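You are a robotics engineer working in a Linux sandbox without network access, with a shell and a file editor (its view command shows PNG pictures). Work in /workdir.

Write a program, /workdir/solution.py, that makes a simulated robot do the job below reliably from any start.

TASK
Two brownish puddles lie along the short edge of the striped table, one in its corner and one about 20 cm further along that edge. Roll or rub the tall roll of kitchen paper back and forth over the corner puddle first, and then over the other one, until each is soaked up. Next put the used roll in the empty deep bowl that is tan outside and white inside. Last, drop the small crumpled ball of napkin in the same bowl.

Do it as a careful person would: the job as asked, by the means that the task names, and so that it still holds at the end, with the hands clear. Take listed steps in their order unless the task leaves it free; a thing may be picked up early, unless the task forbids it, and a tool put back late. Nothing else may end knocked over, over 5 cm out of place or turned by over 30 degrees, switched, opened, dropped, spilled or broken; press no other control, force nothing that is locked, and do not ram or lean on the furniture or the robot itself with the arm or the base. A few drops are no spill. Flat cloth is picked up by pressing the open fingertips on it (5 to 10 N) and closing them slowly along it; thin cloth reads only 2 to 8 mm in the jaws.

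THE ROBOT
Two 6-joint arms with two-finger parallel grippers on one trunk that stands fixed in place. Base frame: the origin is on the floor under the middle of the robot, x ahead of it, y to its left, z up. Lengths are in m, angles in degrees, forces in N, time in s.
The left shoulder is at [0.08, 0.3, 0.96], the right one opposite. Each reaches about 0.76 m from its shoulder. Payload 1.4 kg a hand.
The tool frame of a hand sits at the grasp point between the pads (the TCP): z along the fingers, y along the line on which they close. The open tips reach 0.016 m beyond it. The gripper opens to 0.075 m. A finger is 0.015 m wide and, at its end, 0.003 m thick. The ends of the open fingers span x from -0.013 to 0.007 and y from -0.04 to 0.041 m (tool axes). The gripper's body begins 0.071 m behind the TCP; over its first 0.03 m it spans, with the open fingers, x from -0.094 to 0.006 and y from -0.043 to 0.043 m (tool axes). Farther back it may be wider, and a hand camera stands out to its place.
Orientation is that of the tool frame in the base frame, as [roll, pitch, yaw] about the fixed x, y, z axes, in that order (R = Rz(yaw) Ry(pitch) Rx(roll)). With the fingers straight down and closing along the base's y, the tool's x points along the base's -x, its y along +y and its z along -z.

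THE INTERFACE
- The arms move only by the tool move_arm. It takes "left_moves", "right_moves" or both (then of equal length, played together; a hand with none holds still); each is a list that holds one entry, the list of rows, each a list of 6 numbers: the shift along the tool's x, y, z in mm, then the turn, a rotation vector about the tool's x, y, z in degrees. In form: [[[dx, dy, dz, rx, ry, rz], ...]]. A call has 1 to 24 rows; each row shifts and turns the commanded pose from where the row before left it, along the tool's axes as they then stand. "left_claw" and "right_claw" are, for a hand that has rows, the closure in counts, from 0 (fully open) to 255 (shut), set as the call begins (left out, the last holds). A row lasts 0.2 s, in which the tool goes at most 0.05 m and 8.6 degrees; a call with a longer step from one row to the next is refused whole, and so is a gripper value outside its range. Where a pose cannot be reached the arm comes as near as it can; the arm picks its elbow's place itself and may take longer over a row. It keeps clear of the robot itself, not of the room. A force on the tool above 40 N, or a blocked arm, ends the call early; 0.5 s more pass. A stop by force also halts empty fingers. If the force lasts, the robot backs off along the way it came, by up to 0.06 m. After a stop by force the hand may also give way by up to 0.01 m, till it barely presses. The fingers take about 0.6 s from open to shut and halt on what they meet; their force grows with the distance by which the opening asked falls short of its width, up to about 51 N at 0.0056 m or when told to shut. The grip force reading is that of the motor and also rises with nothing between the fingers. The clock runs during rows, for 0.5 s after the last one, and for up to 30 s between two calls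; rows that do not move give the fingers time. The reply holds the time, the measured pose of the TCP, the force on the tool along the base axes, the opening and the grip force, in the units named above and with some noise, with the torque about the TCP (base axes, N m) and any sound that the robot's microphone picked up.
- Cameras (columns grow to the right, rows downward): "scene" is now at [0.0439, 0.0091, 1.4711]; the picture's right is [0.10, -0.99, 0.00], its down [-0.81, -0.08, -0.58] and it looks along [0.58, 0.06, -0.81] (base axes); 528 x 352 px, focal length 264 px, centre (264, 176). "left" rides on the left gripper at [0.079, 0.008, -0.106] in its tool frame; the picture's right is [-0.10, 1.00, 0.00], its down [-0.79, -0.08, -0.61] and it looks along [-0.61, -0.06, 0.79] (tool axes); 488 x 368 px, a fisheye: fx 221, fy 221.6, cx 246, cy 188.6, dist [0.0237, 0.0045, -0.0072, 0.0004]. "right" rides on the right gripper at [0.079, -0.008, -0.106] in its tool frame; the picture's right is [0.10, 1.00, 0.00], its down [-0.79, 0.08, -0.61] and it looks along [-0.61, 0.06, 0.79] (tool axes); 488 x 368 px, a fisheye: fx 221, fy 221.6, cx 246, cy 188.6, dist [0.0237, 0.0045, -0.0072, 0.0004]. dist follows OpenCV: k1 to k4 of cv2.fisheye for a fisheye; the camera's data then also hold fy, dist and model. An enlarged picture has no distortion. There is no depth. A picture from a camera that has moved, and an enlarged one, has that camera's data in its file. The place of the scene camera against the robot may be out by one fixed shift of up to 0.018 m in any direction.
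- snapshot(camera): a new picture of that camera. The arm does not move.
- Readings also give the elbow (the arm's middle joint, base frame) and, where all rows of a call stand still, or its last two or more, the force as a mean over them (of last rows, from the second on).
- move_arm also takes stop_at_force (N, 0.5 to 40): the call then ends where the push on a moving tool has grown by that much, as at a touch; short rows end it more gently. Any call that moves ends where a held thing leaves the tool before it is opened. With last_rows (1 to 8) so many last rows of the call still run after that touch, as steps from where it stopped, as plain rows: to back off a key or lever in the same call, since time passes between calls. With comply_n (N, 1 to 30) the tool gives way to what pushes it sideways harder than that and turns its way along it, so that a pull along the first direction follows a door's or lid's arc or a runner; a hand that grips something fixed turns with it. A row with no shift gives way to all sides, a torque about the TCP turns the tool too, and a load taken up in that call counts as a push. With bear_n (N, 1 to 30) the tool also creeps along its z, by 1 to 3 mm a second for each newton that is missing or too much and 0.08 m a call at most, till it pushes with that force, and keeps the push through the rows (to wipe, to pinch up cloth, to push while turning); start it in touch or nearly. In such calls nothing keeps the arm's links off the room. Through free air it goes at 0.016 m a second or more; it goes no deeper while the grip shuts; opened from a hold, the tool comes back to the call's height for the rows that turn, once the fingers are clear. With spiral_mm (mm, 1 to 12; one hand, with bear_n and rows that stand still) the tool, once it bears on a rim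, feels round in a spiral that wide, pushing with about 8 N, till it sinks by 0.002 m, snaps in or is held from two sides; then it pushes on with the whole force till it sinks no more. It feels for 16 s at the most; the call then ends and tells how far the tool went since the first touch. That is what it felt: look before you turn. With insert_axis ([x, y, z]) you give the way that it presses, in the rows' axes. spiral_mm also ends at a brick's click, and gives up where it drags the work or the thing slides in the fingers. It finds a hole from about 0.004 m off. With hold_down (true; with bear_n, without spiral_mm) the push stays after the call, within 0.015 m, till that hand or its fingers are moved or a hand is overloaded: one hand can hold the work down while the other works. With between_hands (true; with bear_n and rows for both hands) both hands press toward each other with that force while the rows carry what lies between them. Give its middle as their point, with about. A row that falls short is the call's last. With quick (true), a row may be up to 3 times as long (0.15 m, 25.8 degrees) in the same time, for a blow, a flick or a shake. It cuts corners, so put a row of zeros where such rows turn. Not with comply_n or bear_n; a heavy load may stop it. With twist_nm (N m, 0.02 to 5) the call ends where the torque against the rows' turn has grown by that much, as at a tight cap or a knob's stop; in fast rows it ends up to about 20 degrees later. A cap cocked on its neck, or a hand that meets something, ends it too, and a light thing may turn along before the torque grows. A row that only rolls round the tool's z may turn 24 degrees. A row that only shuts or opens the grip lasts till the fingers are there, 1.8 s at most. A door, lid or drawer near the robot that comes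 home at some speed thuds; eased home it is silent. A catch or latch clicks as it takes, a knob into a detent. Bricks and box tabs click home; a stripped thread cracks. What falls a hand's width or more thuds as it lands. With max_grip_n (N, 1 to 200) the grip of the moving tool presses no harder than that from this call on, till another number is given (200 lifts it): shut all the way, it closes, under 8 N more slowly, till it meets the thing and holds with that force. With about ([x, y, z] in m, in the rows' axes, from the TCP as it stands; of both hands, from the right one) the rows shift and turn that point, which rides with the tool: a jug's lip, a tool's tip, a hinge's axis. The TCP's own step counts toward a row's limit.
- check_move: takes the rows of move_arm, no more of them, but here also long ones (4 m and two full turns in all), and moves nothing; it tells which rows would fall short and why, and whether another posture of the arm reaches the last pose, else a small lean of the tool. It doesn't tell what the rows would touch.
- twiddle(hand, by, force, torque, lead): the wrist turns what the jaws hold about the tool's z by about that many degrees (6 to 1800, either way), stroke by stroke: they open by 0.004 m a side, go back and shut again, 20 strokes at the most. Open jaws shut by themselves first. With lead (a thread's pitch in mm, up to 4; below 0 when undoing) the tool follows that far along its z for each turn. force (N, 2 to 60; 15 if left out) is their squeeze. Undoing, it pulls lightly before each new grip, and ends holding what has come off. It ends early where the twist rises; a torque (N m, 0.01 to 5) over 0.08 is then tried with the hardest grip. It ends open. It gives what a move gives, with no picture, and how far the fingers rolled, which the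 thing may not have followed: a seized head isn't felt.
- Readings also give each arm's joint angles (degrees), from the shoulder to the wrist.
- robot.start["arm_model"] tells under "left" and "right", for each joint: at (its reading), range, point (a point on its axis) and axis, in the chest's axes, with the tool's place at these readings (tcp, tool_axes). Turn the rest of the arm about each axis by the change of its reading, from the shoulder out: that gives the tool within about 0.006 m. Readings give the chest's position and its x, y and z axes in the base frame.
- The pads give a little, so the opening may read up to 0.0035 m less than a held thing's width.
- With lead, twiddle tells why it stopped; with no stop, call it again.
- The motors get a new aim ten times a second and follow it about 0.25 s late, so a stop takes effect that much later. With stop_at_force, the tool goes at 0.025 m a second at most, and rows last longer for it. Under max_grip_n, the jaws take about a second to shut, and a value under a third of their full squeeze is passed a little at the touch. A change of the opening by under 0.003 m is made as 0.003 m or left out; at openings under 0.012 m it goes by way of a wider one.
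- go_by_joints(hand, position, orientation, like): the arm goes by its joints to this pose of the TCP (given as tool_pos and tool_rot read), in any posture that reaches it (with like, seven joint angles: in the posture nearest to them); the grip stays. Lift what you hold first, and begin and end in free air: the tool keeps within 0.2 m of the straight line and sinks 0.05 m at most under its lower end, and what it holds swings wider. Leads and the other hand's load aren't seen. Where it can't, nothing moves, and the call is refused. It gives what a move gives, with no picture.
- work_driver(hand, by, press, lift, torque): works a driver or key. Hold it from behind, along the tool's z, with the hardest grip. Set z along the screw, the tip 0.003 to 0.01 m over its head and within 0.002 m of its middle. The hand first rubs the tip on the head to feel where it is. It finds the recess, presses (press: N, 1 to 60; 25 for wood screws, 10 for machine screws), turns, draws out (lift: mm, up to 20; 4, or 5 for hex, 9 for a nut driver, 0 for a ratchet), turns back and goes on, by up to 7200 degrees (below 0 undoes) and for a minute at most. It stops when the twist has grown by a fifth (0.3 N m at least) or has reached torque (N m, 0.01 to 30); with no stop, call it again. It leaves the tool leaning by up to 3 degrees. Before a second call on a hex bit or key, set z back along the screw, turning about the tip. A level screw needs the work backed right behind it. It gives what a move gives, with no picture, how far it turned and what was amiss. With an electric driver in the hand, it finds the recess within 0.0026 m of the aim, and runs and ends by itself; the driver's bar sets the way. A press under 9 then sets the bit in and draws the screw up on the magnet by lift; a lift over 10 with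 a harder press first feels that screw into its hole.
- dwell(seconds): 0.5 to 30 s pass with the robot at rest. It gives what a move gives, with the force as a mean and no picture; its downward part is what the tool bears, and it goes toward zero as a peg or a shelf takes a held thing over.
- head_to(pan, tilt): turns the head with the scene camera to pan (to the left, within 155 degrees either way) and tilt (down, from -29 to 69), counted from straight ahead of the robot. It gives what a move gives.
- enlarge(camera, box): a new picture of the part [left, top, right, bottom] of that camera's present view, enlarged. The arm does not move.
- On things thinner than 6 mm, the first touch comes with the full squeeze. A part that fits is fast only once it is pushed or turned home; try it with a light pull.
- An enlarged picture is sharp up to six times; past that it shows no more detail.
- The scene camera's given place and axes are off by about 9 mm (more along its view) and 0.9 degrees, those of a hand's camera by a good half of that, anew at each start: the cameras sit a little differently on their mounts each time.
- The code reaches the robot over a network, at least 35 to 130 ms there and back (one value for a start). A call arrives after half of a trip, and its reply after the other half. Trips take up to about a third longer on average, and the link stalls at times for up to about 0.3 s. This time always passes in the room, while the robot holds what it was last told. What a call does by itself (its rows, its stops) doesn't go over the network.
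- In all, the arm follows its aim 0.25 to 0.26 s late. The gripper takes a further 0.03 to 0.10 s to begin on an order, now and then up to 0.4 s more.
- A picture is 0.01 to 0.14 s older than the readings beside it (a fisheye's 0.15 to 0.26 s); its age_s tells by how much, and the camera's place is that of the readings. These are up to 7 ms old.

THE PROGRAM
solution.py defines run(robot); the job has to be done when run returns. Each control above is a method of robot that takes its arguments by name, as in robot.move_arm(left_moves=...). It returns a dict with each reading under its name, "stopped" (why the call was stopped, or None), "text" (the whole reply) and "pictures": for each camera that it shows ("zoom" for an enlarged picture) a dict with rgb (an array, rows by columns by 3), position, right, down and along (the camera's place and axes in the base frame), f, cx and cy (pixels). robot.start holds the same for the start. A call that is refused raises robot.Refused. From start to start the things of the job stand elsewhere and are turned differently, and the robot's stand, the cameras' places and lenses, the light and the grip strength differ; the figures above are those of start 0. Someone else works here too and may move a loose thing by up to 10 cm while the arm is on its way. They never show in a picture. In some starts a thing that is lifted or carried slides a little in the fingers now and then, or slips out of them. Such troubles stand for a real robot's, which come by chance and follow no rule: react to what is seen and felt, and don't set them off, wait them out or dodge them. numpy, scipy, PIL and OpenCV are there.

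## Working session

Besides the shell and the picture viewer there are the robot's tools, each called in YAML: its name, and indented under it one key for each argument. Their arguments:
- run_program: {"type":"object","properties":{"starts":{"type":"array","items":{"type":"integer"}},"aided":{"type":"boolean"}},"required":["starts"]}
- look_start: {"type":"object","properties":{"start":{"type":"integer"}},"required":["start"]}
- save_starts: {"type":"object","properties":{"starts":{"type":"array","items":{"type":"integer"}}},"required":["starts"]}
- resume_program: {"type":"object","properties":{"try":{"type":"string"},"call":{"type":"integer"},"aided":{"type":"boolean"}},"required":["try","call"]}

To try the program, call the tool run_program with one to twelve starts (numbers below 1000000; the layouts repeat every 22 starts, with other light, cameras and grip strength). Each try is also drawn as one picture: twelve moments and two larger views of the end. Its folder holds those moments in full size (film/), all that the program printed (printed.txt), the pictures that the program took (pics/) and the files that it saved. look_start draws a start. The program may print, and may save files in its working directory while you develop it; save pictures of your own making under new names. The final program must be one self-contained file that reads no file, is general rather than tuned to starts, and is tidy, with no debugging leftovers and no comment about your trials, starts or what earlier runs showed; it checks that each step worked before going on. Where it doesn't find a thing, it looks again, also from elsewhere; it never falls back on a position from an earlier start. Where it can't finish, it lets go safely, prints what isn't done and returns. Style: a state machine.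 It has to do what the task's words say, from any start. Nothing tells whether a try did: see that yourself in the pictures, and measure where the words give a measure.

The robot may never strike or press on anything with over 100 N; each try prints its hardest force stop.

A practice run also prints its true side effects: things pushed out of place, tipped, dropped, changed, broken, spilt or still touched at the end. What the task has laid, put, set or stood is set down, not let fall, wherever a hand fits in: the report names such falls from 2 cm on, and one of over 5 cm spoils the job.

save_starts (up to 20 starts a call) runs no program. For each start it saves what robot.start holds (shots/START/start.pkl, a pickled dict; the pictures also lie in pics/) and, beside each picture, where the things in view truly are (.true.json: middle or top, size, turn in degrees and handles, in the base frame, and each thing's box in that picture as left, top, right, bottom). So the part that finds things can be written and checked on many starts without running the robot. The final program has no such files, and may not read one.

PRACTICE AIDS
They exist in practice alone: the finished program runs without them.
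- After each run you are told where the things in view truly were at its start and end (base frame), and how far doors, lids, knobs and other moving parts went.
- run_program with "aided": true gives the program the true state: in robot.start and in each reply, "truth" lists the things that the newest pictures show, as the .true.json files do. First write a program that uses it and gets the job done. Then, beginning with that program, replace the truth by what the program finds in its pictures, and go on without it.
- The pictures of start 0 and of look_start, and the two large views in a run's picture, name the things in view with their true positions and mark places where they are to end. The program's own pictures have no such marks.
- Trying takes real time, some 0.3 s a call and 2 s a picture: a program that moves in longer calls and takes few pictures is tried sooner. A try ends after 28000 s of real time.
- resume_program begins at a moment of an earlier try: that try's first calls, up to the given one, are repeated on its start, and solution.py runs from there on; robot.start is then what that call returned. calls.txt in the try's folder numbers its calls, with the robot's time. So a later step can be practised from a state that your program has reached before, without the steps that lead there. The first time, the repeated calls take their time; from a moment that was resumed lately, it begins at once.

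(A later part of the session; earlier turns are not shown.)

```bash
cd /workdir; ls; wc -l src/*.py; cat tools/b.sh; cat src/core.py src/arm.py
```

```text
__pycache__
pics
runs
shots
solution.py
src
start0
tools
view
   205 src/arm.py
   163 src/core.py
    36 src/dev.py
    21 src/exp1.py
    49 src/exp2.py
    19 src/exp3.py
    37 src/exp4.py
    16 src/exp5.py
    63 src/exp6.py
    28 src/exp7.py
    41 src/exp8.py
    18 src/exp9.py
   179 src/find.py
   397 src/hands.py
   227 src/hands_old.py
   429 src/job.py
    41 src/napkin.py
   151 src/rollfit.py
   153 src/rollfit_old.py
  2273 total
#!/bin/bash
cd /workdir; tools/build.sh core.py arm.py rollfit.py find.py napkin.py dev.py hands.py job.py; python3 -m pyflakes solution.py 2>/dev/null
from collections import Counter
from copy import copy
from enum import Enum
from itertools import product

import cv2
import numpy as np
from scipy.optimize import least_squares
from scipy.spatial.transform import Rotation

UP = np.array([0.0, 0.0, 1.0])
STAR = np.vstack([np.eye(3), -np.eye(3)])
TABLE_Z = 0.85
ROLL_RADIUS, ROLL_LENGTH, CORE_RADIUS = 0.0335, 0.198, 0.016
FLAP_OUT, FLAP_WIDTH, FLAP_LENGTH = 0.0345, 0.056, 0.152
FLAP_REACH = float(np.hypot(FLAP_OUT, FLAP_WIDTH))
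BOWL_RADIUS, BOWL_FOOT_RADIUS, BOWL_HEIGHT = 0.099, 0.068, 0.13
NAPKIN_RADIUS = 0.022
HALF_ROLL = ROLL_LENGTH / 2
STANDING = UP * (TABLE_Z + HALF_ROLL)


def unit(v):
    v = np.asarray(v, float)
    return v / np.linalg.norm(v, axis=-1, keepdims=True)


def flat(point):
    return np.array([point[0], point[1], 0.0])


def turn(rotvec_deg):
    return Rotation.from_rotvec(np.asarray(rotvec_deg, float), degrees=True).as_matrix()


def turn_of(matrix):
    return Rotation.from_matrix(matrix).as_rotvec(degrees=True)


def tool_frame(yaw, pitch, roll=0.0):
    """Tool axes for fingers that head along yaw and point pitch degrees below level."""
    level = np.array([[0.0, 0.0, 1.0], [0.0, 1.0, 0.0], [-1.0, 0.0, 0.0]])
    return turn([0, 0, yaw]) @ turn([0, pitch, 0]) @ level @ turn([0, 0, roll])


def wrap(degrees):
    return (degrees + 180) % 360 - 180


def level_way(yaw):
    return np.array([np.cos(np.radians(yaw)), np.sin(np.radians(yaw)), 0.0])


def grid(*axes):
    return np.stack(np.meshgrid(*axes, indexing="ij"), -1).reshape(-1, len(axes))


class View:
    """One picture with its camera's geometry."""

    def __init__(self, picture):
        self.rgb = np.asarray(picture["rgb"], np.float32)
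        self.origin = np.array(picture["position"], float)
        self.axes = np.column_stack([picture["right"], picture["down"], picture["along"]])
        self.focal = np.array([picture["f"], picture.get("fy", picture["f"])], float)
        self.centre = np.array([picture["cx"], picture["cy"]], float) - 0.5
        self.dist = picture["dist"] if picture.get("model") == "fisheye" else None
        self.smooth = cv2.GaussianBlur(self.rgb, (0, 0), 0.8)

    def carried_to(self, position, axes):
        """This view, given in a frame, when that frame stands at a pose."""
        view = copy(self)
        view.origin, view.axes = position + axes @ self.origin, axes @ self.axes
        return view

    def seen_from(self, position, axes):
        """This view in the frame that stands at a pose."""
        return self.carried_to(-position @ axes, axes.T)

    def _bend(self, angle):
        a2 = angle * angle
        k = self.dist
        return 1 + a2 * (k[0] + a2 * (k[1] + a2 * (k[2] + a2 * k[3])))

    def project(self, points):
        local = (np.asarray(points) - self.origin) @ self.axes
        if self.dist is None:
            scale = 1 / np.maximum(local[..., 2], 1e-3)
        else:
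            radius = np.maximum(np.hypot(local[..., 0], local[..., 1]), 1e-9)
            angle = np.arctan2(radius, local[..., 2])
            scale = angle * self._bend(np.minimum(angle, 1.6)) / radius
        return self.centre + self.focal * local[..., :2] * scale[..., None]

    def rays(self, pixels):
        flat = (np.asarray(pixels, float) - self.centre) / self.focal
        if self.dist is None:
            local = np.concatenate([flat, np.ones_like(flat[..., :1])], -1)
        else:
            radius = np.maximum(np.linalg.norm(flat, axis=-1, keepdims=True), 1e-9)
            angle = radius
            for _ in range(6):
                angle = radius / self._bend(angle)
            local = np.concatenate([flat / radius * np.sin(angle), np.cos(angle)], -1)
        return unit(local @ self.axes.T)

    def on_level(self, pixels, z):
        rays = self.rays(pixels)
        return self.origin + rays * ((z - self.origin[2]) / rays[..., 2:])

    def shows(self, pixels, margin=2):
        height, width = self.rgb.shape[:2]
        inside = ((pixels >= margin) & (pixels <= np.array([width, height]) - 1 - margin)).all(-1)
        if self.dist is not None:
            inside &= np.linalg.norm(pixels - self.centre, axis=-1) < 0.49 * width
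        return inside

    def colours(self, pixels, image=None):
        image = self.smooth if image is None else image
        flat = np.asarray(pixels, np.float32).reshape(-1, 2)
        count = len(flat)
        padded = np.zeros((-(-count // 1024) * 1024, 2), np.float32)
        padded[:count] = flat
        found = cv2.remap(image, padded.reshape(-1, 1024, 2), None, cv2.INTER_LINEAR,
                          borderMode=cv2.BORDER_REPLICATE)
        return found.reshape((-1,) + image.shape[2:])[:count].reshape(np.shape(pixels)[:-1] + image.shape[2:])

    def outline(self, points, outward):
        """Pixels of outline points, and unit pixel steps that lead out of the thing there."""
        pixels = self.project(points)
        return pixels, unit(self.project(points + 1e-3 * outward) - pixels)


def finger_outline():
    """Points on the open fingers' edges as the hand camera sees them, with tangents (tool frame)."""
    edges = (([[-7.4, 37.5, 13], [-24.4, 37.5, -10], [-40, 37.5, -35]], 8, 1),
             ([[7.8, 39.3, 12], [7.8, 44, -14.9], [7.8, 56.9, -46]], 8, -1),
             ([[5.1, 38.3, 16], [5.1, 39.2, 16]], 2, -1))
    points, tangents = [], []
    for side in (-1, 1):
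        for corners, count, sense in edges:
            corners = np.array(corners) * [1, side, 1] / 1000
            for a, b in zip(corners[:-1], corners[1:]):
                points += [a + (b - a) * (i + 0.5) / count for i in range(count)]
                tangents += [unit(b - a) * side * sense] * count
    return np.array(points), np.array(tangents)


def camera_shift(view):
    """How far a hand camera sits from its given place, from a view of the open fingers (both in the tool frame)."""
    points, tangents = finger_outline()
    along = unit(view.project(points + 1e-3 * tangents) - view.project(points))
    out, light = np.column_stack([-along[:, 1], along[:, 0]]), view.smooth.max(2) + 10

    def score(shifts, reach):
        pixels = view.project(points - shifts[:, None])
        return np.tanh(3 * np.log(view.colours(pixels + reach * out, light)
                                  / view.colours(pixels - reach * out, light))).mean(1)

    shifts = grid(np.arange(-15, 16, 1.5), np.arange(-10, 11, 1.0), np.arange(-18, 19, 1.5)) / 1000
    shifts = shifts[np.argmax(score(shifts, 2.0))] + grid(*[np.arange(-2, 2.1, 0.25)] * 3) / 1000
    scores = score(shifts, 0.6)
    return shifts[scores >= np.quantile(scores, 0.995)].mean(0)


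HAND_BALLS = np.array([[83, 0, -112, 23], [42, 0, -125, 18], [-44, 0, -105, 52], [-44, 0, -166, 45],
                       [-8, 44, -45, 16], [-8, -44, -45, 16], [-45, 38, -52, 20], [-45, -38, -52, 20],
                       [-2, 39, 8, 9], [-2, -39, 8, 9], [-5, 41, -15, 12], [-5, -41, -15, 12]]) / 1000


class Blocked(Exception):
    """A move ended early."""


class Lost(Exception):
    """What the hand held has left it."""


def swing_about(position, axes, point, rotvec):
    rotation = turn(rotvec)
    return point + rotation @ (position - point), rotation @ axes


class Arm:
    """One arm. Its poses are the read ones put right by the wrist joints' offsets."""

    def __init__(self, robot, side):
        self.robot, self.side = robot, side
        model = robot.start["arm_model"][side]
        points = np.array(model["point"]) + robot.start["chest position"]
        tcp = np.array(model["tcp"]) + robot.start["chest position"]
        axes = Rotation.from_matrix(np.array(model["tool_axes"]).T).as_matrix()
        wrist = points[6] + axes[:, 2] * (axes[:, 2] @ (points[5] - points[6]))
        self.base = np.r_[points[0, :2], points[1, 2]]
        self.shoulder_offset = np.linalg.norm(points[1] - self.base)
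        self.links = np.linalg.norm(points[3] - points[1]), np.linalg.norm(points[4] - points[3])
        self.roll_limit = model["range"][6][1]
        self.pitch_limit = (model["range"][4][1] - model["at"][4]
                            + np.degrees(np.arccos(unit(points[4] - points[3]) @ unit(wrist - points[4]))))
        self.to_wrist = axes.T @ (wrist - tcp)
        self.wrist_link = np.linalg.norm(wrist - points[4])
        self.home = tcp, axes
        self.camera_shift = np.zeros(3)
        self.least_gap = -1.0
        self.bend, self.twist, self.offset = 0.0, 0.0, np.zeros(3)
        self.read(robot.start)
        self.command = self.reading
        self.camera = View(robot.start["pictures"][side]).seen_from(*self.reading)

    def joints_of(self, position, axes):
        """The wrist's middle, the point where the hand pitches, and the axis of that pitch."""
        wrist = position + axes @ self.to_wrist
        normal = unit(np.cross(UP, wrist - self.base))
        return wrist, wrist - self.wrist_link * unit(axes[:, 2] - normal * (normal @ axes[:, 2])), normal

    def bent(self, position, axes, bend, twist):
        wrist, pitch_point, normal = self.joints_of(position, axes)
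        return swing_about(*swing_about(position, axes, wrist, twist * axes[:, 2]), pitch_point, bend * normal)

    def calibrate(self, bend, twist):
        self.bend, self.twist = bend, twist
        self.offset = self.home[0] - self.bent(*self.home, bend, twist)[0]
        self.position, self.axes = self.to_true(*self.reading)

    def to_true(self, position, axes):
        position, axes = self.bent(position, axes, self.bend, self.twist)
        return position + self.offset, axes

    def to_read(self, position, axes):
        return self.bent(position - self.offset, axes, -self.bend, -self.twist)

    @property
    def aim(self):
        return self.to_true(*self.command)

    def read(self, reply):
        self.reply = reply
        self.reading = (np.array(reply[self.side + "_tool_pos"]),
                        Rotation.from_euler("xyz", reply[self.side + "_tool_rot"], degrees=True).as_matrix())
        self.position, self.axes = self.to_true(*self.reading)
        self.gap = reply[self.side + "_finger_gap"]

    def heading(self, point):
        way = np.asarray(point)[:2] - (self.base + self.offset)[:2]
        return float(np.degrees(np.arctan2(way[1], way[0])))

    def margins(self, position, axes):
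        """How much farther the arm stretches from this pose, and the degrees left to pitch and to turn the wrist."""
        _, pitch_point, normal = self.joints_of(position - self.offset, axes)
        outward, (upper, lower) = np.array([normal[1], -normal[0], 0.0]), self.links
        way = pitch_point - self.base - self.shoulder_offset * outward
        stretch = np.linalg.norm(way)
        inner = np.arccos(np.clip((stretch ** 2 + lower ** 2 - upper ** 2) / (2 * stretch * lower), -1, 1))
        forearm = np.arctan2(way @ outward, way[2]) + inner
        pitch = wrap(np.degrees(np.arctan2(axes[:, 2] @ outward, axes[2, 2]) - forearm))
        sway = np.degrees(np.arcsin(np.clip(normal @ axes[:, 2], -1, 1)))
        roll = np.degrees(np.arctan2(normal @ axes[:, 0], normal @ axes[:, 1]))
        return (upper + lower - 0.011 - stretch, self.pitch_limit - 4 - pitch,
                min(pitch + 70, 77 - abs(sway), self.roll_limit - 4 - abs(roll), 500 * (stretch - 0.11)))

    def spare(self, position, axes):
        """How far this pose lies inside the arm's reach, with the elbow usefully bent; below 0: outside."""
        stretch, *degrees = self.margins(position, axes)
        return min(stretch, 0.003 * min(degrees))

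    def within_reach(self, position, axes):
        """The pose, drawn in or with the fingers raised as far as the arm needs."""
        for _ in range(60):
            stretch, pitch, _ = self.margins(position, axes)
            heading = self.heading(position)
            if pitch < 0:
                axes = turn(level_way(heading - 90)) @ axes
            elif stretch < 0.003:
                position = position - 0.004 * level_way(heading)
            else:
                break
        return position, axes

    def hull(self, position, axes):
        """Balls that cover the hand and the wrist: middles and radii."""
        pitch_point = self.joints_of(position - self.offset, axes)[1] + self.offset
        return np.vstack([position + HAND_BALLS[:, :3] @ axes.T, pitch_point]), np.r_[HAND_BALLS[:, 3], 0.045]

    def solids(self):
        """The hand and the forearm as clouds of points, to tell what they hide."""
        middles, radii = self.hull(self.position, self.axes)
        balls = middles[:, None] + 1.15 * radii[:, None, None] * STAR
        elbow = balls[-1] - middles[-1] + self.reply[self.side + "_elbow"]
        return [balls[:3].reshape(-1, 3), balls[2:].reshape(-1, 3), np.vstack([balls[-1], elbow])]

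    def follow(self, poses, step=0.035, angle=7.0, claw=None, **options):
        """Commands the tool through poses on straight lines."""
        stations, (position, axes) = [self.command], self.aim
        for goal, goal_axes in poses:
            way, swing = np.asarray(goal) - position, turn_of(axes.T @ goal_axes)
            count = max(1, int(np.ceil(max(np.linalg.norm(way) / step, np.linalg.norm(swing) / angle))))
            stations += [self.to_read(position + way * k / count, axes @ turn(swing * k / count))
                         for k in range(1, count + 1)]
            position, axes = np.asarray(goal), goal_axes
        rows = [np.r_[1000 * a.T @ (q - p), turn_of(a.T @ b)].tolist()
                for (p, a), (q, b) in zip(stations[:-1], stations[1:])]
        if claw is not None:
            options[self.side + "_claw"] = int(claw)
        for first in range(0, len(rows), 24):
            options[self.side + "_moves"] = [rows[first:first + 24]]
            self.read(self.robot.move_arm(**options))
            watch(self)  # DEBUG
            ended = self.reply["stopped"] or "out of reach" in self.reply["text"]
            self.command = self.reading if ended else stations[min(first + 24, len(rows))]
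            if self.gap < self.least_gap:
                raise Lost
            if ended:
                raise Blocked(self.reply["stopped"] or "out of reach")

    def resume(self):
        """After a move that ended early, makes the commanded pose known again."""
        position, axes = self.reading
        self.read(self.robot.go_by_joints(hand=self.side, position=position.tolist(),
                                          orientation=Rotation.from_matrix(axes).as_euler("xyz", degrees=True).tolist(),
                                          like=self.reply[self.side + "_joint angles"]))
        self.command = position, axes

    def move(self, position, axes=None, **options):
        self.follow([(position, self.aim[1] if axes is None else axes)], **options)

    def shift(self, way, **options):
        self.move(self.aim[0] + way, **options)

    def trim(self, target, tolerance=0.001):
        """Brings the fingers onto a target, across their length, by the wrist's light joints alone."""
        for _ in range(4):
            miss = (target - self.position) @ self.axes
            if np.hypot(*miss[:2]) < tolerance:
                break
            position, axes = self.aim
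            wrist, pitch_point, normal = self.joints_of(position - self.offset, axes)
            wrist, pitch_point = wrist + self.offset, pitch_point + self.offset
            sway = unit(np.cross(axes[:, 2], normal))
            effects = np.column_stack([np.cross(sway, position - wrist), np.cross(normal, position - pitch_point)])
            angles = np.clip(np.degrees(np.linalg.solve((axes.T @ effects)[:2], miss[:2])), -4, 4)
            self.move(*swing_about(*swing_about(position, axes, wrist, angles[0] * sway),
                                   pitch_point, angles[1] * normal))

    def settle(self, position, axes):
        """Moves to a pose and makes up for the joints' friction and sag."""
        self.move(position, axes, step=0.012)
        along = (position - self.position) @ self.axes[:, 2]
        if abs(along) > 0.003:
            self.shift(along * self.axes[:, 2])
        self.trim(position, 0.002)

    def grip(self, claw, **options):
        self.follow([self.aim] * 4, claw=claw, **options)

    def find_camera(self):
        """Finds where the hand's camera truly sits, from its picture of the open fingers."""
        self.camera_shift = camera_shift(self.camera)
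        self.camera.origin += self.camera_shift

    def view_of(self, picture):
        """A picture that the hand's camera has just taken, placed where that camera truly is."""
        view = View(picture).seen_from(*self.reading)
        view.origin += self.camera_shift
        return view.carried_to(self.position, self.axes)

    def look(self):
        self.follow([self.aim])
        return self.view_of(self.robot.snapshot(camera=self.side)["pictures"][self.side])
```

```bash
cd /workdir; cat src/hands.py
```

```text
GRIP_PITCH, GRIP_DEPTH = 36, 0.017
PARKED = np.array([0.33, 0.42, 1.08]), tool_frame(25, 50)
# The clear part of the table, counted from the corner puddle, and the height of what stands around it.
CLEAR_LOW, CLEAR_HIGH, CLUTTER_HEIGHT = np.array([-0.09, -0.485]), np.array([0.43, 0.07]), 0.11


def bowl_distance(points, bowl):
    """How far points lie from the bowl's wall."""
    local = np.stack([np.linalg.norm(points[..., :2] - bowl[:2], axis=-1) - BOWL_FOOT_RADIUS,
                      points[..., 2] - TABLE_Z], -1)
    wall = np.array([BOWL_RADIUS - BOWL_FOOT_RADIUS, BOWL_HEIGHT])
    return np.linalg.norm(local - np.clip(local @ wall / (wall @ wall), 0, 1)[..., None] * wall, axis=-1)


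def rod_distance(points, centre, axis):
    """How far points lie from a roll's body."""
    along = (points - centre) @ axis
    aside = np.linalg.norm(points - centre - along[..., None] * axis, axis=-1) - ROLL_RADIUS
    beyond = np.abs(along) - HALF_ROLL
    return np.hypot(np.maximum(aside, 0), np.maximum(beyond, 0)) + np.minimum(np.maximum(aside, beyond), 0)


def roll_frame(yaw, lean=0.0, sway=0.0):
    """Axes of a roll whose top leans back, against yaw, and sways to the right."""
    return turn([0, 0, yaw]) @ turn([0, -lean, 0]) @ turn([sway, 0, 0])


def lowest_of(centre, axis):
    """The height of a roll's lowest edge above the table."""
    return centre[2] - abs(axis[2]) * HALF_ROLL - np.hypot(*axis[:2]) * ROLL_RADIUS - TABLE_Z


def grip_pose(end, frame, pitch, past):
    """The pose that holds a roll's end, clear of its loose sheet, with the fingers' middle past its axis by so much.

    The frame's z points out of that end, and the fingers head along its x, pitched toward the roll's body."""
    angle = np.radians(pitch)
    return (end + frame @ [past, 0, 0.007 / np.cos(angle) - past * np.tan(angle) - GRIP_DEPTH],
            frame @ tool_frame(0, pitch))


def best_of(plans):
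    """Of plans that each begin with their merit, the rest of the best one."""
    return max(plans, key=lambda plan: plan[0])[1:]


class Hold:
    """How the roll sits in the hand; its axis points to the held end."""

    def __init__(self, arm, centre, axis):
        self.centre, self.axis = (centre - arm.position) @ arm.axes, axis @ arm.axes

    @property
    def pitch(self):
        """The hand's pitch at which the roll hangs upright."""
        return np.degrees(np.arctan2(-self.axis[2], -self.axis[0]))

    @property
    def depth(self):
        """How far the fingers reach over the roll's end."""
        return self.centre @ self.axis + HALF_ROLL + 0.007 / np.cos(np.radians(min(abs(self.pitch), 60)))

    def roll(self, position, axes):
        return position + axes @ self.centre, axes @ self.axis

    def pose(self, place, height, frame):
        """The hand's pose that brings the roll's foot over place, its lowest edge at this height above the table."""
        left = unit(np.array([0.0, 1.0, 0.0]) - self.axis * self.axis[1])
        axes = frame @ np.array([np.cross(left, self.axis), left, self.axis])
        foot = flat(place) + UP * (TABLE_Z + height + ROLL_RADIUS * np.hypot(*frame[:2, 2]))
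        return foot - axes @ (self.centre - self.axis * HALF_ROLL), axes


class Handling:
    """The left arm's moves among the things on the table."""

    def __init__(self, robot):
        self.arm = Arm(robot, "left")
        self.bowl = self.napkin = self.roll = self.hold = self.puddles = None
        self.sightings = []

    @property
    def held(self):
        """The middle and axis of the roll in the hand."""
        return self.hold.roll(self.arm.position, self.arm.axes)

    def clearance(self, position, axes, ignore=()):
        """The least room between the hand, with the roll if it holds it, and the things around."""
        middles, radii = self.arm.hull(position, axes)
        room = [middles[:, 2] - radii - TABLE_Z + 0.012]
        if self.hold and "roll" not in ignore:
            centre, axis = self.hold.roll(position, axes)
            middles = np.vstack([middles, centre + np.outer(np.linspace(-0.085, 0.085, 7), axis)])
            radii = np.r_[radii, [ROLL_RADIUS + 0.003] * 7]
        if self.roll is not None and "roll" not in ignore:
            room.append(rod_distance(middles, *self.roll) - radii)
        if self.bowl is not None:
            room.append(bowl_distance(middles, self.bowl) - radii)
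        if self.napkin is not None and "napkin" not in ignore:
            room.append(np.linalg.norm(middles - self.napkin, axis=1) - radii - NAPKIN_RADIUS)
        if self.puddles is not None:
            x, y, z = (middles - self.puddles[0]).T
            room.append(np.maximum(np.minimum(CLEAR_HIGH[0] - x, y - CLEAR_LOW[1]), z - CLUTTER_HEIGHT) + 0.02 - radii)
        return np.concatenate(room).min()

    def path_room(self, poses):
        """The least room on the straight way through these poses; below 0 also where the arm doesn't reach."""
        room = 1.0
        for (a, a_axes), (b, b_axes) in zip(poses[:-1], poses[1:]):
            swing = turn_of(a_axes.T @ b_axes)
            for share in np.linspace(0, 1, 2 + int(np.linalg.norm(b - a) / 0.02 + np.linalg.norm(swing) / 8))[1:]:
                pose = a + share * (b - a), a_axes @ turn(share * swing)
                room = min(room, self.clearance(*pose), 0.04 + 10 * self.arm.spare(*pose))
                if self.hold:
                    room = min(room, lowest_of(*self.hold.roll(*pose)))
        return room

    def travel(self, position, axes, step=0.025):
        """Goes to a pose by the plainest way that keeps clear of things."""
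        arm = self.arm
        start, goal = arm.aim, arm.within_reach(position, axes)

        def drawn(pose, back, up):
            return arm.within_reach(pose[0] - back * level_way(arm.heading(pose[0])) + up * UP, pose[1])

        ways = [[goal]]
        for back, up in ((0, 0.04), (0.05, 0.02), (0.04, 0.08), (0.12, 0.05), (0.08, 0.15), (0.16, 0.15)):
            ways += [[drawn(goal, back, up), goal], [drawn(start, back, up), goal],
                     [drawn(start, back, up), drawn(goal, back, up), goal]]
        wanted = min(0.04, self.path_room([start, start]), self.path_room([goal, goal])) - 0.004
        rooms = []
        for way in ways:
            rooms.append(self.path_room([start] + way))
            if rooms[-1] >= wanted:
                break
        if max(rooms) < max(wanted, 0.01): print('  tight way', round(max(rooms), 3), round(wanted, 3))  # DEBUG
        arm.follow(ways[int(np.argmax(rooms))], step=step)

    def rise(self, height, way=UP):
        arm = self.arm
        arm.move(*arm.within_reach(arm.position + height * way, arm.axes), step=0.012)

    def sink(self, depth, up=UP, step=0.004):
        """Moves the hand against up by depth; returns True as soon as it bears on something."""
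        arm, stalled = self.arm, 0
        goal = arm.position @ up - depth
        while arm.position @ up > goal + 0.0015:
            before = arm.position
            arm.shift(-step * up)
            stalled = stalled + 1 if (before - arm.position) @ up < 0.45 * step else 0
            if stalled == 2:
                return True
        return False

    def close_on(self, least_gap, most_gap):
        """Shuts the fingers; whether they hold something of this width, which is watched from then on."""
        self.arm.grip(255)
        holds = least_gap < self.arm.gap < most_gap
        self.arm.least_gap = least_gap if holds else -1.0
        return holds

    def open_hand(self):
        self.hold, self.arm.least_gap = None, -1.0
        self.arm.grip(0)

    def calibrate(self, centre, axis):
        """Finds the wrist's offsets from sightings of the roll, which stands upright on the table."""
        arm = self.arm
        self.sightings.append((arm.reading, (centre - arm.position) @ arm.axes, axis @ arm.axes))

        def misses(offsets):
            arm.calibrate(*offsets)
            found = []
            for reading, centre, axis in self.sightings:
                position, axes = arm.to_true(*reading)
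                found += [((position + axes @ centre)[2] - STANDING[2]) / 0.002, *np.degrees(axes[:2] @ axis) / 1.5]
            return found

        arm.calibrate(*least_squares(misses, [arm.bend, arm.twist], loss="soft_l1").x)
        return arm.position + arm.axes @ self.sightings[-1][1]

    def study_roll(self):
        """Looks at the standing roll with the hand's camera; False if it isn't where it was thought to be."""
        arm = self.arm
        for distance, height, pitch in ((0.15, 0.07, 35), (0.11, 0.06, 27)):
            centre = self.roll[0]
            yaw = arm.heading(centre)
            distance = min(distance, np.linalg.norm((centre - arm.base)[:2]) - 0.28)
            self.travel(centre - distance * level_way(yaw) + height * UP, tool_frame(yaw, pitch), step=0.03)
            spread, tilt = (0.008, 2) if self.sightings else (0.02, 4)
            view = arm.look()
            keep('study', view, self, centre, UP, arm.position, spread, tilt)  # DEBUG
            centre, axis, quality = fit_roll(view, centre, UP, arm.position, spread, tilt)
            print('  study', centre, np.degrees(axis[:2]), round(quality, 2))  # DEBUG
            if quality < 0.22:
                return False
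            self.roll = self.calibrate(centre, axis), UP
        return True

    def plan_grip(self):
        """The steepest grip that the arm reaches on an end of the roll, as grip_pose takes it, or None."""
        (centre, axis), plans = self.roll, []
        for axis in [axis, -axis][:1 + (axis[2] < 0.3)]:
            end = centre + axis * HALF_ROLL
            outward = level_way(self.arm.heading(end))
            ahead = unit(outward - UP * (1 - axis[2]) - axis * (axis @ (outward - UP * (1 - axis[2]))))
            for aside, pitch, past in grid(np.arange(-60, 61, 12), np.arange(GRIP_PITCH, -31, -2), [0.002, -0.004]):
                frame = np.column_stack([ahead, np.cross(axis, ahead), axis]) @ turn([0, 0, aside])
                point, axes = grip_pose(end, frame, pitch, past)
                spare = min(self.arm.spare(point + rise * axis, axes) for rise in (0, 0.03))
                if spare < -0.01:
                    continue
                room = min(self.clearance(point + rise * axis, axes, ["roll"]) for rise in (0, 0.04))
                merit = pitch - 0.3 * abs(aside) + 2000 * past + 8000 * (min(spare, 0.002) + min(room, 0.015))
                if room > 0.003:
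                    plans.append((merit, end, frame, pitch, past))
        return best_of(plans) if plans else None

    def grasp_roll(self, end, frame, pitch, past):
        """Brings the open fingers over the roll's end under the hand camera's eye and shuts them."""
        arm, standing = self.arm, self.roll[1][2] == 1
        print('  plan', frame[:, 0], frame[:, 2], pitch, past)  # DEBUG
        point, axes = grip_pose(end, frame, pitch, past)
        self.travel(point + frame @ [-0.05, 0, 0.055], axes)
        for back, tilt in ((0.05, 6), (0.0, 3)):
            arm.settle(*arm.within_reach(point + frame @ [-back, 0, 0.04], axes))
            view, axis = arm.look(), frame[:, 2]
            keep('near', view, self, end - axis * HALF_ROLL, axis, end, 0.004, 1 if standing else tilt)  # DEBUG
            centre, axis, quality = fit_roll(view, end - axis * HALF_ROLL, axis, end, 0.004, 1 if standing else tilt)
            end = centre + axis * HALF_ROLL
            print('  near', end, np.degrees(axis - frame[:, 2]), round(quality, 2))  # DEBUG
            if quality < 0.18:
                return False
            if not standing:
                frame = turn(np.degrees(np.cross(frame[:, 2], axis))) @ frame
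            point, axes = grip_pose(end, frame, pitch, past)
        axis = frame[:, 2]
        arm.shift(point + 0.026 * axis - arm.position, step=0.008)
        arm.trim(point + 0.026 * axis)
        self.sink(0.013, axis)
        arm.trim(point + axis * ((arm.position - point) @ axis))
        self.sink((arm.position - point) @ axis, axis)
        print('  sunk', ((arm.position - point) @ frame * 1000).round(1)); tr(arm)  # DEBUG
        if (arm.position - point) @ axis > 0.009 or not self.close_on(0.035, 0.07):
            self.open_hand()
            self.rise(0.05, axis)
            return False
        self.hold, self.roll = Hold(arm, end - axis * HALF_ROLL, axis), None
        print('  hold', (self.hold.centre*1000).round(1), arm.gap)  # DEBUG
        return True

    def check_hold(self):
        """Sees with the hand's camera how the roll now sits in the fingers."""
        view = self.arm.look()
        keep('hold', view, self, *self.held, self.arm.position, 0.003, 6)  # DEBUG
        centre, axis, quality = fit_roll(view, *self.held, self.arm.position, 0.003, 6)
        h = Hold(self.arm, centre, axis); print('  check hold', round(quality, 2), 'pitch', round(self.hold.pitch), round(h.pitch), 'depth', round(self.hold.depth*1000), round(h.depth*1000), 'err old', terr(self, 'kitchen roll', self.held[0]), 'new', terr(self, 'kitchen roll', centre))  # DEBUG

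    def upright_over(self, place, height):
        return self.hold.pose(place, height, roll_frame(self.arm.heading(place)))

    def lift_roll(self, height=0.07):
        self.rise(height - lowest_of(*self.held))

    def touch_down(self, place):
        """Brings the held roll upright onto the table."""
        self.travel(*self.upright_over(place, 0.06))
        self.check_hold()
        self.arm.move(*self.upright_over(place, 0.022), step=0.01)
        return self.sink(0.05)

    def let_roll_go(self):
        self.arm.shift(0.004 * UP)
        self.roll = self.held
        self.open_hand()
        self.rise(0.065)

    def rub(self, tracks):
        """Rubs the roll's foot back and forth across the fingers, on tracks given by middle and half length."""
        arm, first = self.arm, tracks[0][0]
        if self.touch_down(self.off_bowl(first)):
            frame, height = roll_frame(arm.heading(first)), lowest_of(*self.hold.roll(*arm.aim))
            print('  touched', round(lowest_of(*self.held), 4), round(height, 4))  # DEBUG
            for middle, half in tracks:
                ends = [middle + frame[:, 1] * half * side for side in (0, 1, -1, 1, -1, 0)]
                arm.follow([self.hold.pose(self.off_bowl(end), height, frame) for end in ends], step=0.012)
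        self.lift_roll()

    def off_bowl(self, place):
        """The place, moved out to where an upright roll stays clear of the bowl."""
        way = flat(place - self.bowl)
        return place + unit(way) * max(0.0, BOWL_RADIUS + ROLL_RADIUS + 0.012 - np.linalg.norm(way))

    def plan_pinch(self, ball):
        """The room that the arm has to spare when it takes the ball, and its best pose for that."""
        plans, ignore = [], ["napkin", "roll"] if self.hold else ["napkin"]
        for aside, pitch in grid([0, -15, 15, -30, 30, -45, 45, -60], np.arange(42, 71, 4)):
            yaw = self.arm.heading(ball) + aside
            point, axes = flat(ball) - 0.005 * level_way(yaw) + UP * (TABLE_Z + 0.022), tool_frame(yaw, pitch)
            poses = [(point + rise * UP, axes) for rise in (0.004, 0.04)]
            margin = min(min(self.arm.spare(*pose), self.clearance(*pose, ignore) - 0.006) for pose in poses)
            plans.append((min(margin, 0.012) + 2e-5 * (pitch - 0.5 * abs(aside)), margin, point, axes))
        return best_of(plans)

    def rake_pose(self, ball, pull, gap, aside):
        """The pose that sets the roll's foot behind the ball, as upright as the reach allows."""
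        for lean in range(0, 55, 3):
            frame = roll_frame(self.arm.heading(ball) + aside, lean)
            axis = frame[:, 2]
            normal = unit(pull - UP * (pull @ axis) / axis[2])
            on_axis = ball - normal * (ROLL_RADIUS + NAPKIN_RADIUS + gap)
            foot = on_axis + axis * (TABLE_Z + 0.009 + ROLL_RADIUS * np.hypot(*axis[:2]) - on_axis[2]) / axis[2]
            position, axes = self.hold.pose(foot, 0.009, frame)
            if self.arm.spare(position + 0.03 * UP, axes) > 0.004:
                break
        position, axes = self.arm.within_reach(position, axes)
        while rod_distance(ball, *self.hold.roll(position, axes)) < NAPKIN_RADIUS - 0.004:
            position = position + 0.002 * UP
        return position, axes

    def plan_rake(self):
        """The poses of the best short pull on the ball that keeps clear of the bowl, and where it leaves the ball."""
        ball, plans = self.napkin, []
        now = self.plan_pinch(ball)[0]
        for veer, length in grid([0, 20, 40, 60, 80], [0.035, 0.06]):
            pull = level_way(self.arm.heading(ball) + 180 - veer)
            after = ball + pull * length
            gain = min(self.plan_pinch(after)[0], 0.014) - now
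            apart = min(np.linalg.norm(flat(after - self.bowl)), 0.2)
            for aside in (0, -15, -30, -45):
                poses = [self.rake_pose(ball + pull * length * share, pull, 0.014 * (share == 0), aside)
                         for share in np.linspace(0, 1, 4)]
                room = min(self.clearance(*pose, ["napkin"]) for pose in poses)
                perch = lowest_of(*self.hold.roll(*poses[0]))
                merit = min(room, 0.045) + 0.5 * gain + 0.3 * apart - 2 * perch + 2e-5 * (aside - veer) - 0.01 * length
                if room > 0.012 and gain > 0:
                    plans.append((merit, poses, after, (veer, length, aside, room, perch, gain)))
        if plans: print('  rake', np.round(best_of(plans)[2], 3))  # DEBUG
        return best_of(plans)[:2] if plans else None

    def rake(self, poses, after):
        """Draws the ball nearer with the roll's foot."""
        arm, (position, axes) = self.arm, poses[0]
        self.travel(position + 0.06 * UP, axes)
        self.check_hold()  # DEBUG
        arm.settle(position + 0.03 * UP, axes)
        arm.shift(-0.02 * UP, step=0.008)
        arm.trim(position)
        for (old, old_axes), (new, new_axes) in zip(poses[:-1], poses[1:]):
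            arm.move(arm.aim[0] + new - old, new_axes @ old_axes.T @ arm.aim[1], step=0.006, angle=3)
            arm.trim(new, 0.003)
        self.napkin = after
        self.lift_roll(0.075)

    def bowl_way(self):
        """Poses that lead the roll from above the rim to just above the bowl's floor, leaning as it will rest."""
        yaw, poses = self.arm.heading(self.bowl), []
        for height, short in ((0.16, 0.02), (0.09, 0.015), (0.024, 0.022)):
            for lean in range(20, 50, 2):
                frame = roll_frame(yaw, lean, 14)
                pose = self.hold.pose(self.bowl - short * unit(flat(frame[:, 2])), height, frame)
                if self.arm.spare(*pose) > 0.006:
                    break
            poses.append(pose)
        return poses

    def pinch_napkin(self):
        """From above the ball, lowers the fingers round it and shuts them."""
        arm = self.arm
        _, point, axes = self.plan_pinch(self.napkin)
        arm.settle(*arm.within_reach(point + 0.04 * UP, axes))
        arm.shift(-0.018 * UP, step=0.008)
        if self.sink(arm.position[2] - point[2]):
            point = flat(point) + UP * arm.position[2]
        arm.trim(point, 0.002)
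        tr(arm, 'crumpled napkin')  # DEBUG
        pinched = self.close_on(0.006, 0.06)
        if pinched:
            self.napkin = None
        else:
            self.open_hand()
        self.rise(0.08)
        return pinched

    def drop_pose(self):
        """The pose from which the ball falls into the freest part of the bowl."""
        plans = []
        for spot in self.bowl + ring([0.03, 0.05], 12):
            free = min(rod_distance(spot + np.outer([0.06, 0.1, 0.14], UP), *self.roll).min(), 0.06)
            for height, pitch in grid([0.17, 0.2, 0.23], np.arange(0, 51, 10)):
                point, axes = spot + height * UP, tool_frame(self.arm.heading(spot), pitch)
                room, spare = self.clearance(point, axes), self.arm.spare(point, axes)
                merit = 10 * min(spare, 0.004) + 3 * min(room, 0.015) + min(room, 0.04) + free - 0.1 * height
                plans.append((merit, point, axes))
        return best_of(plans)
```

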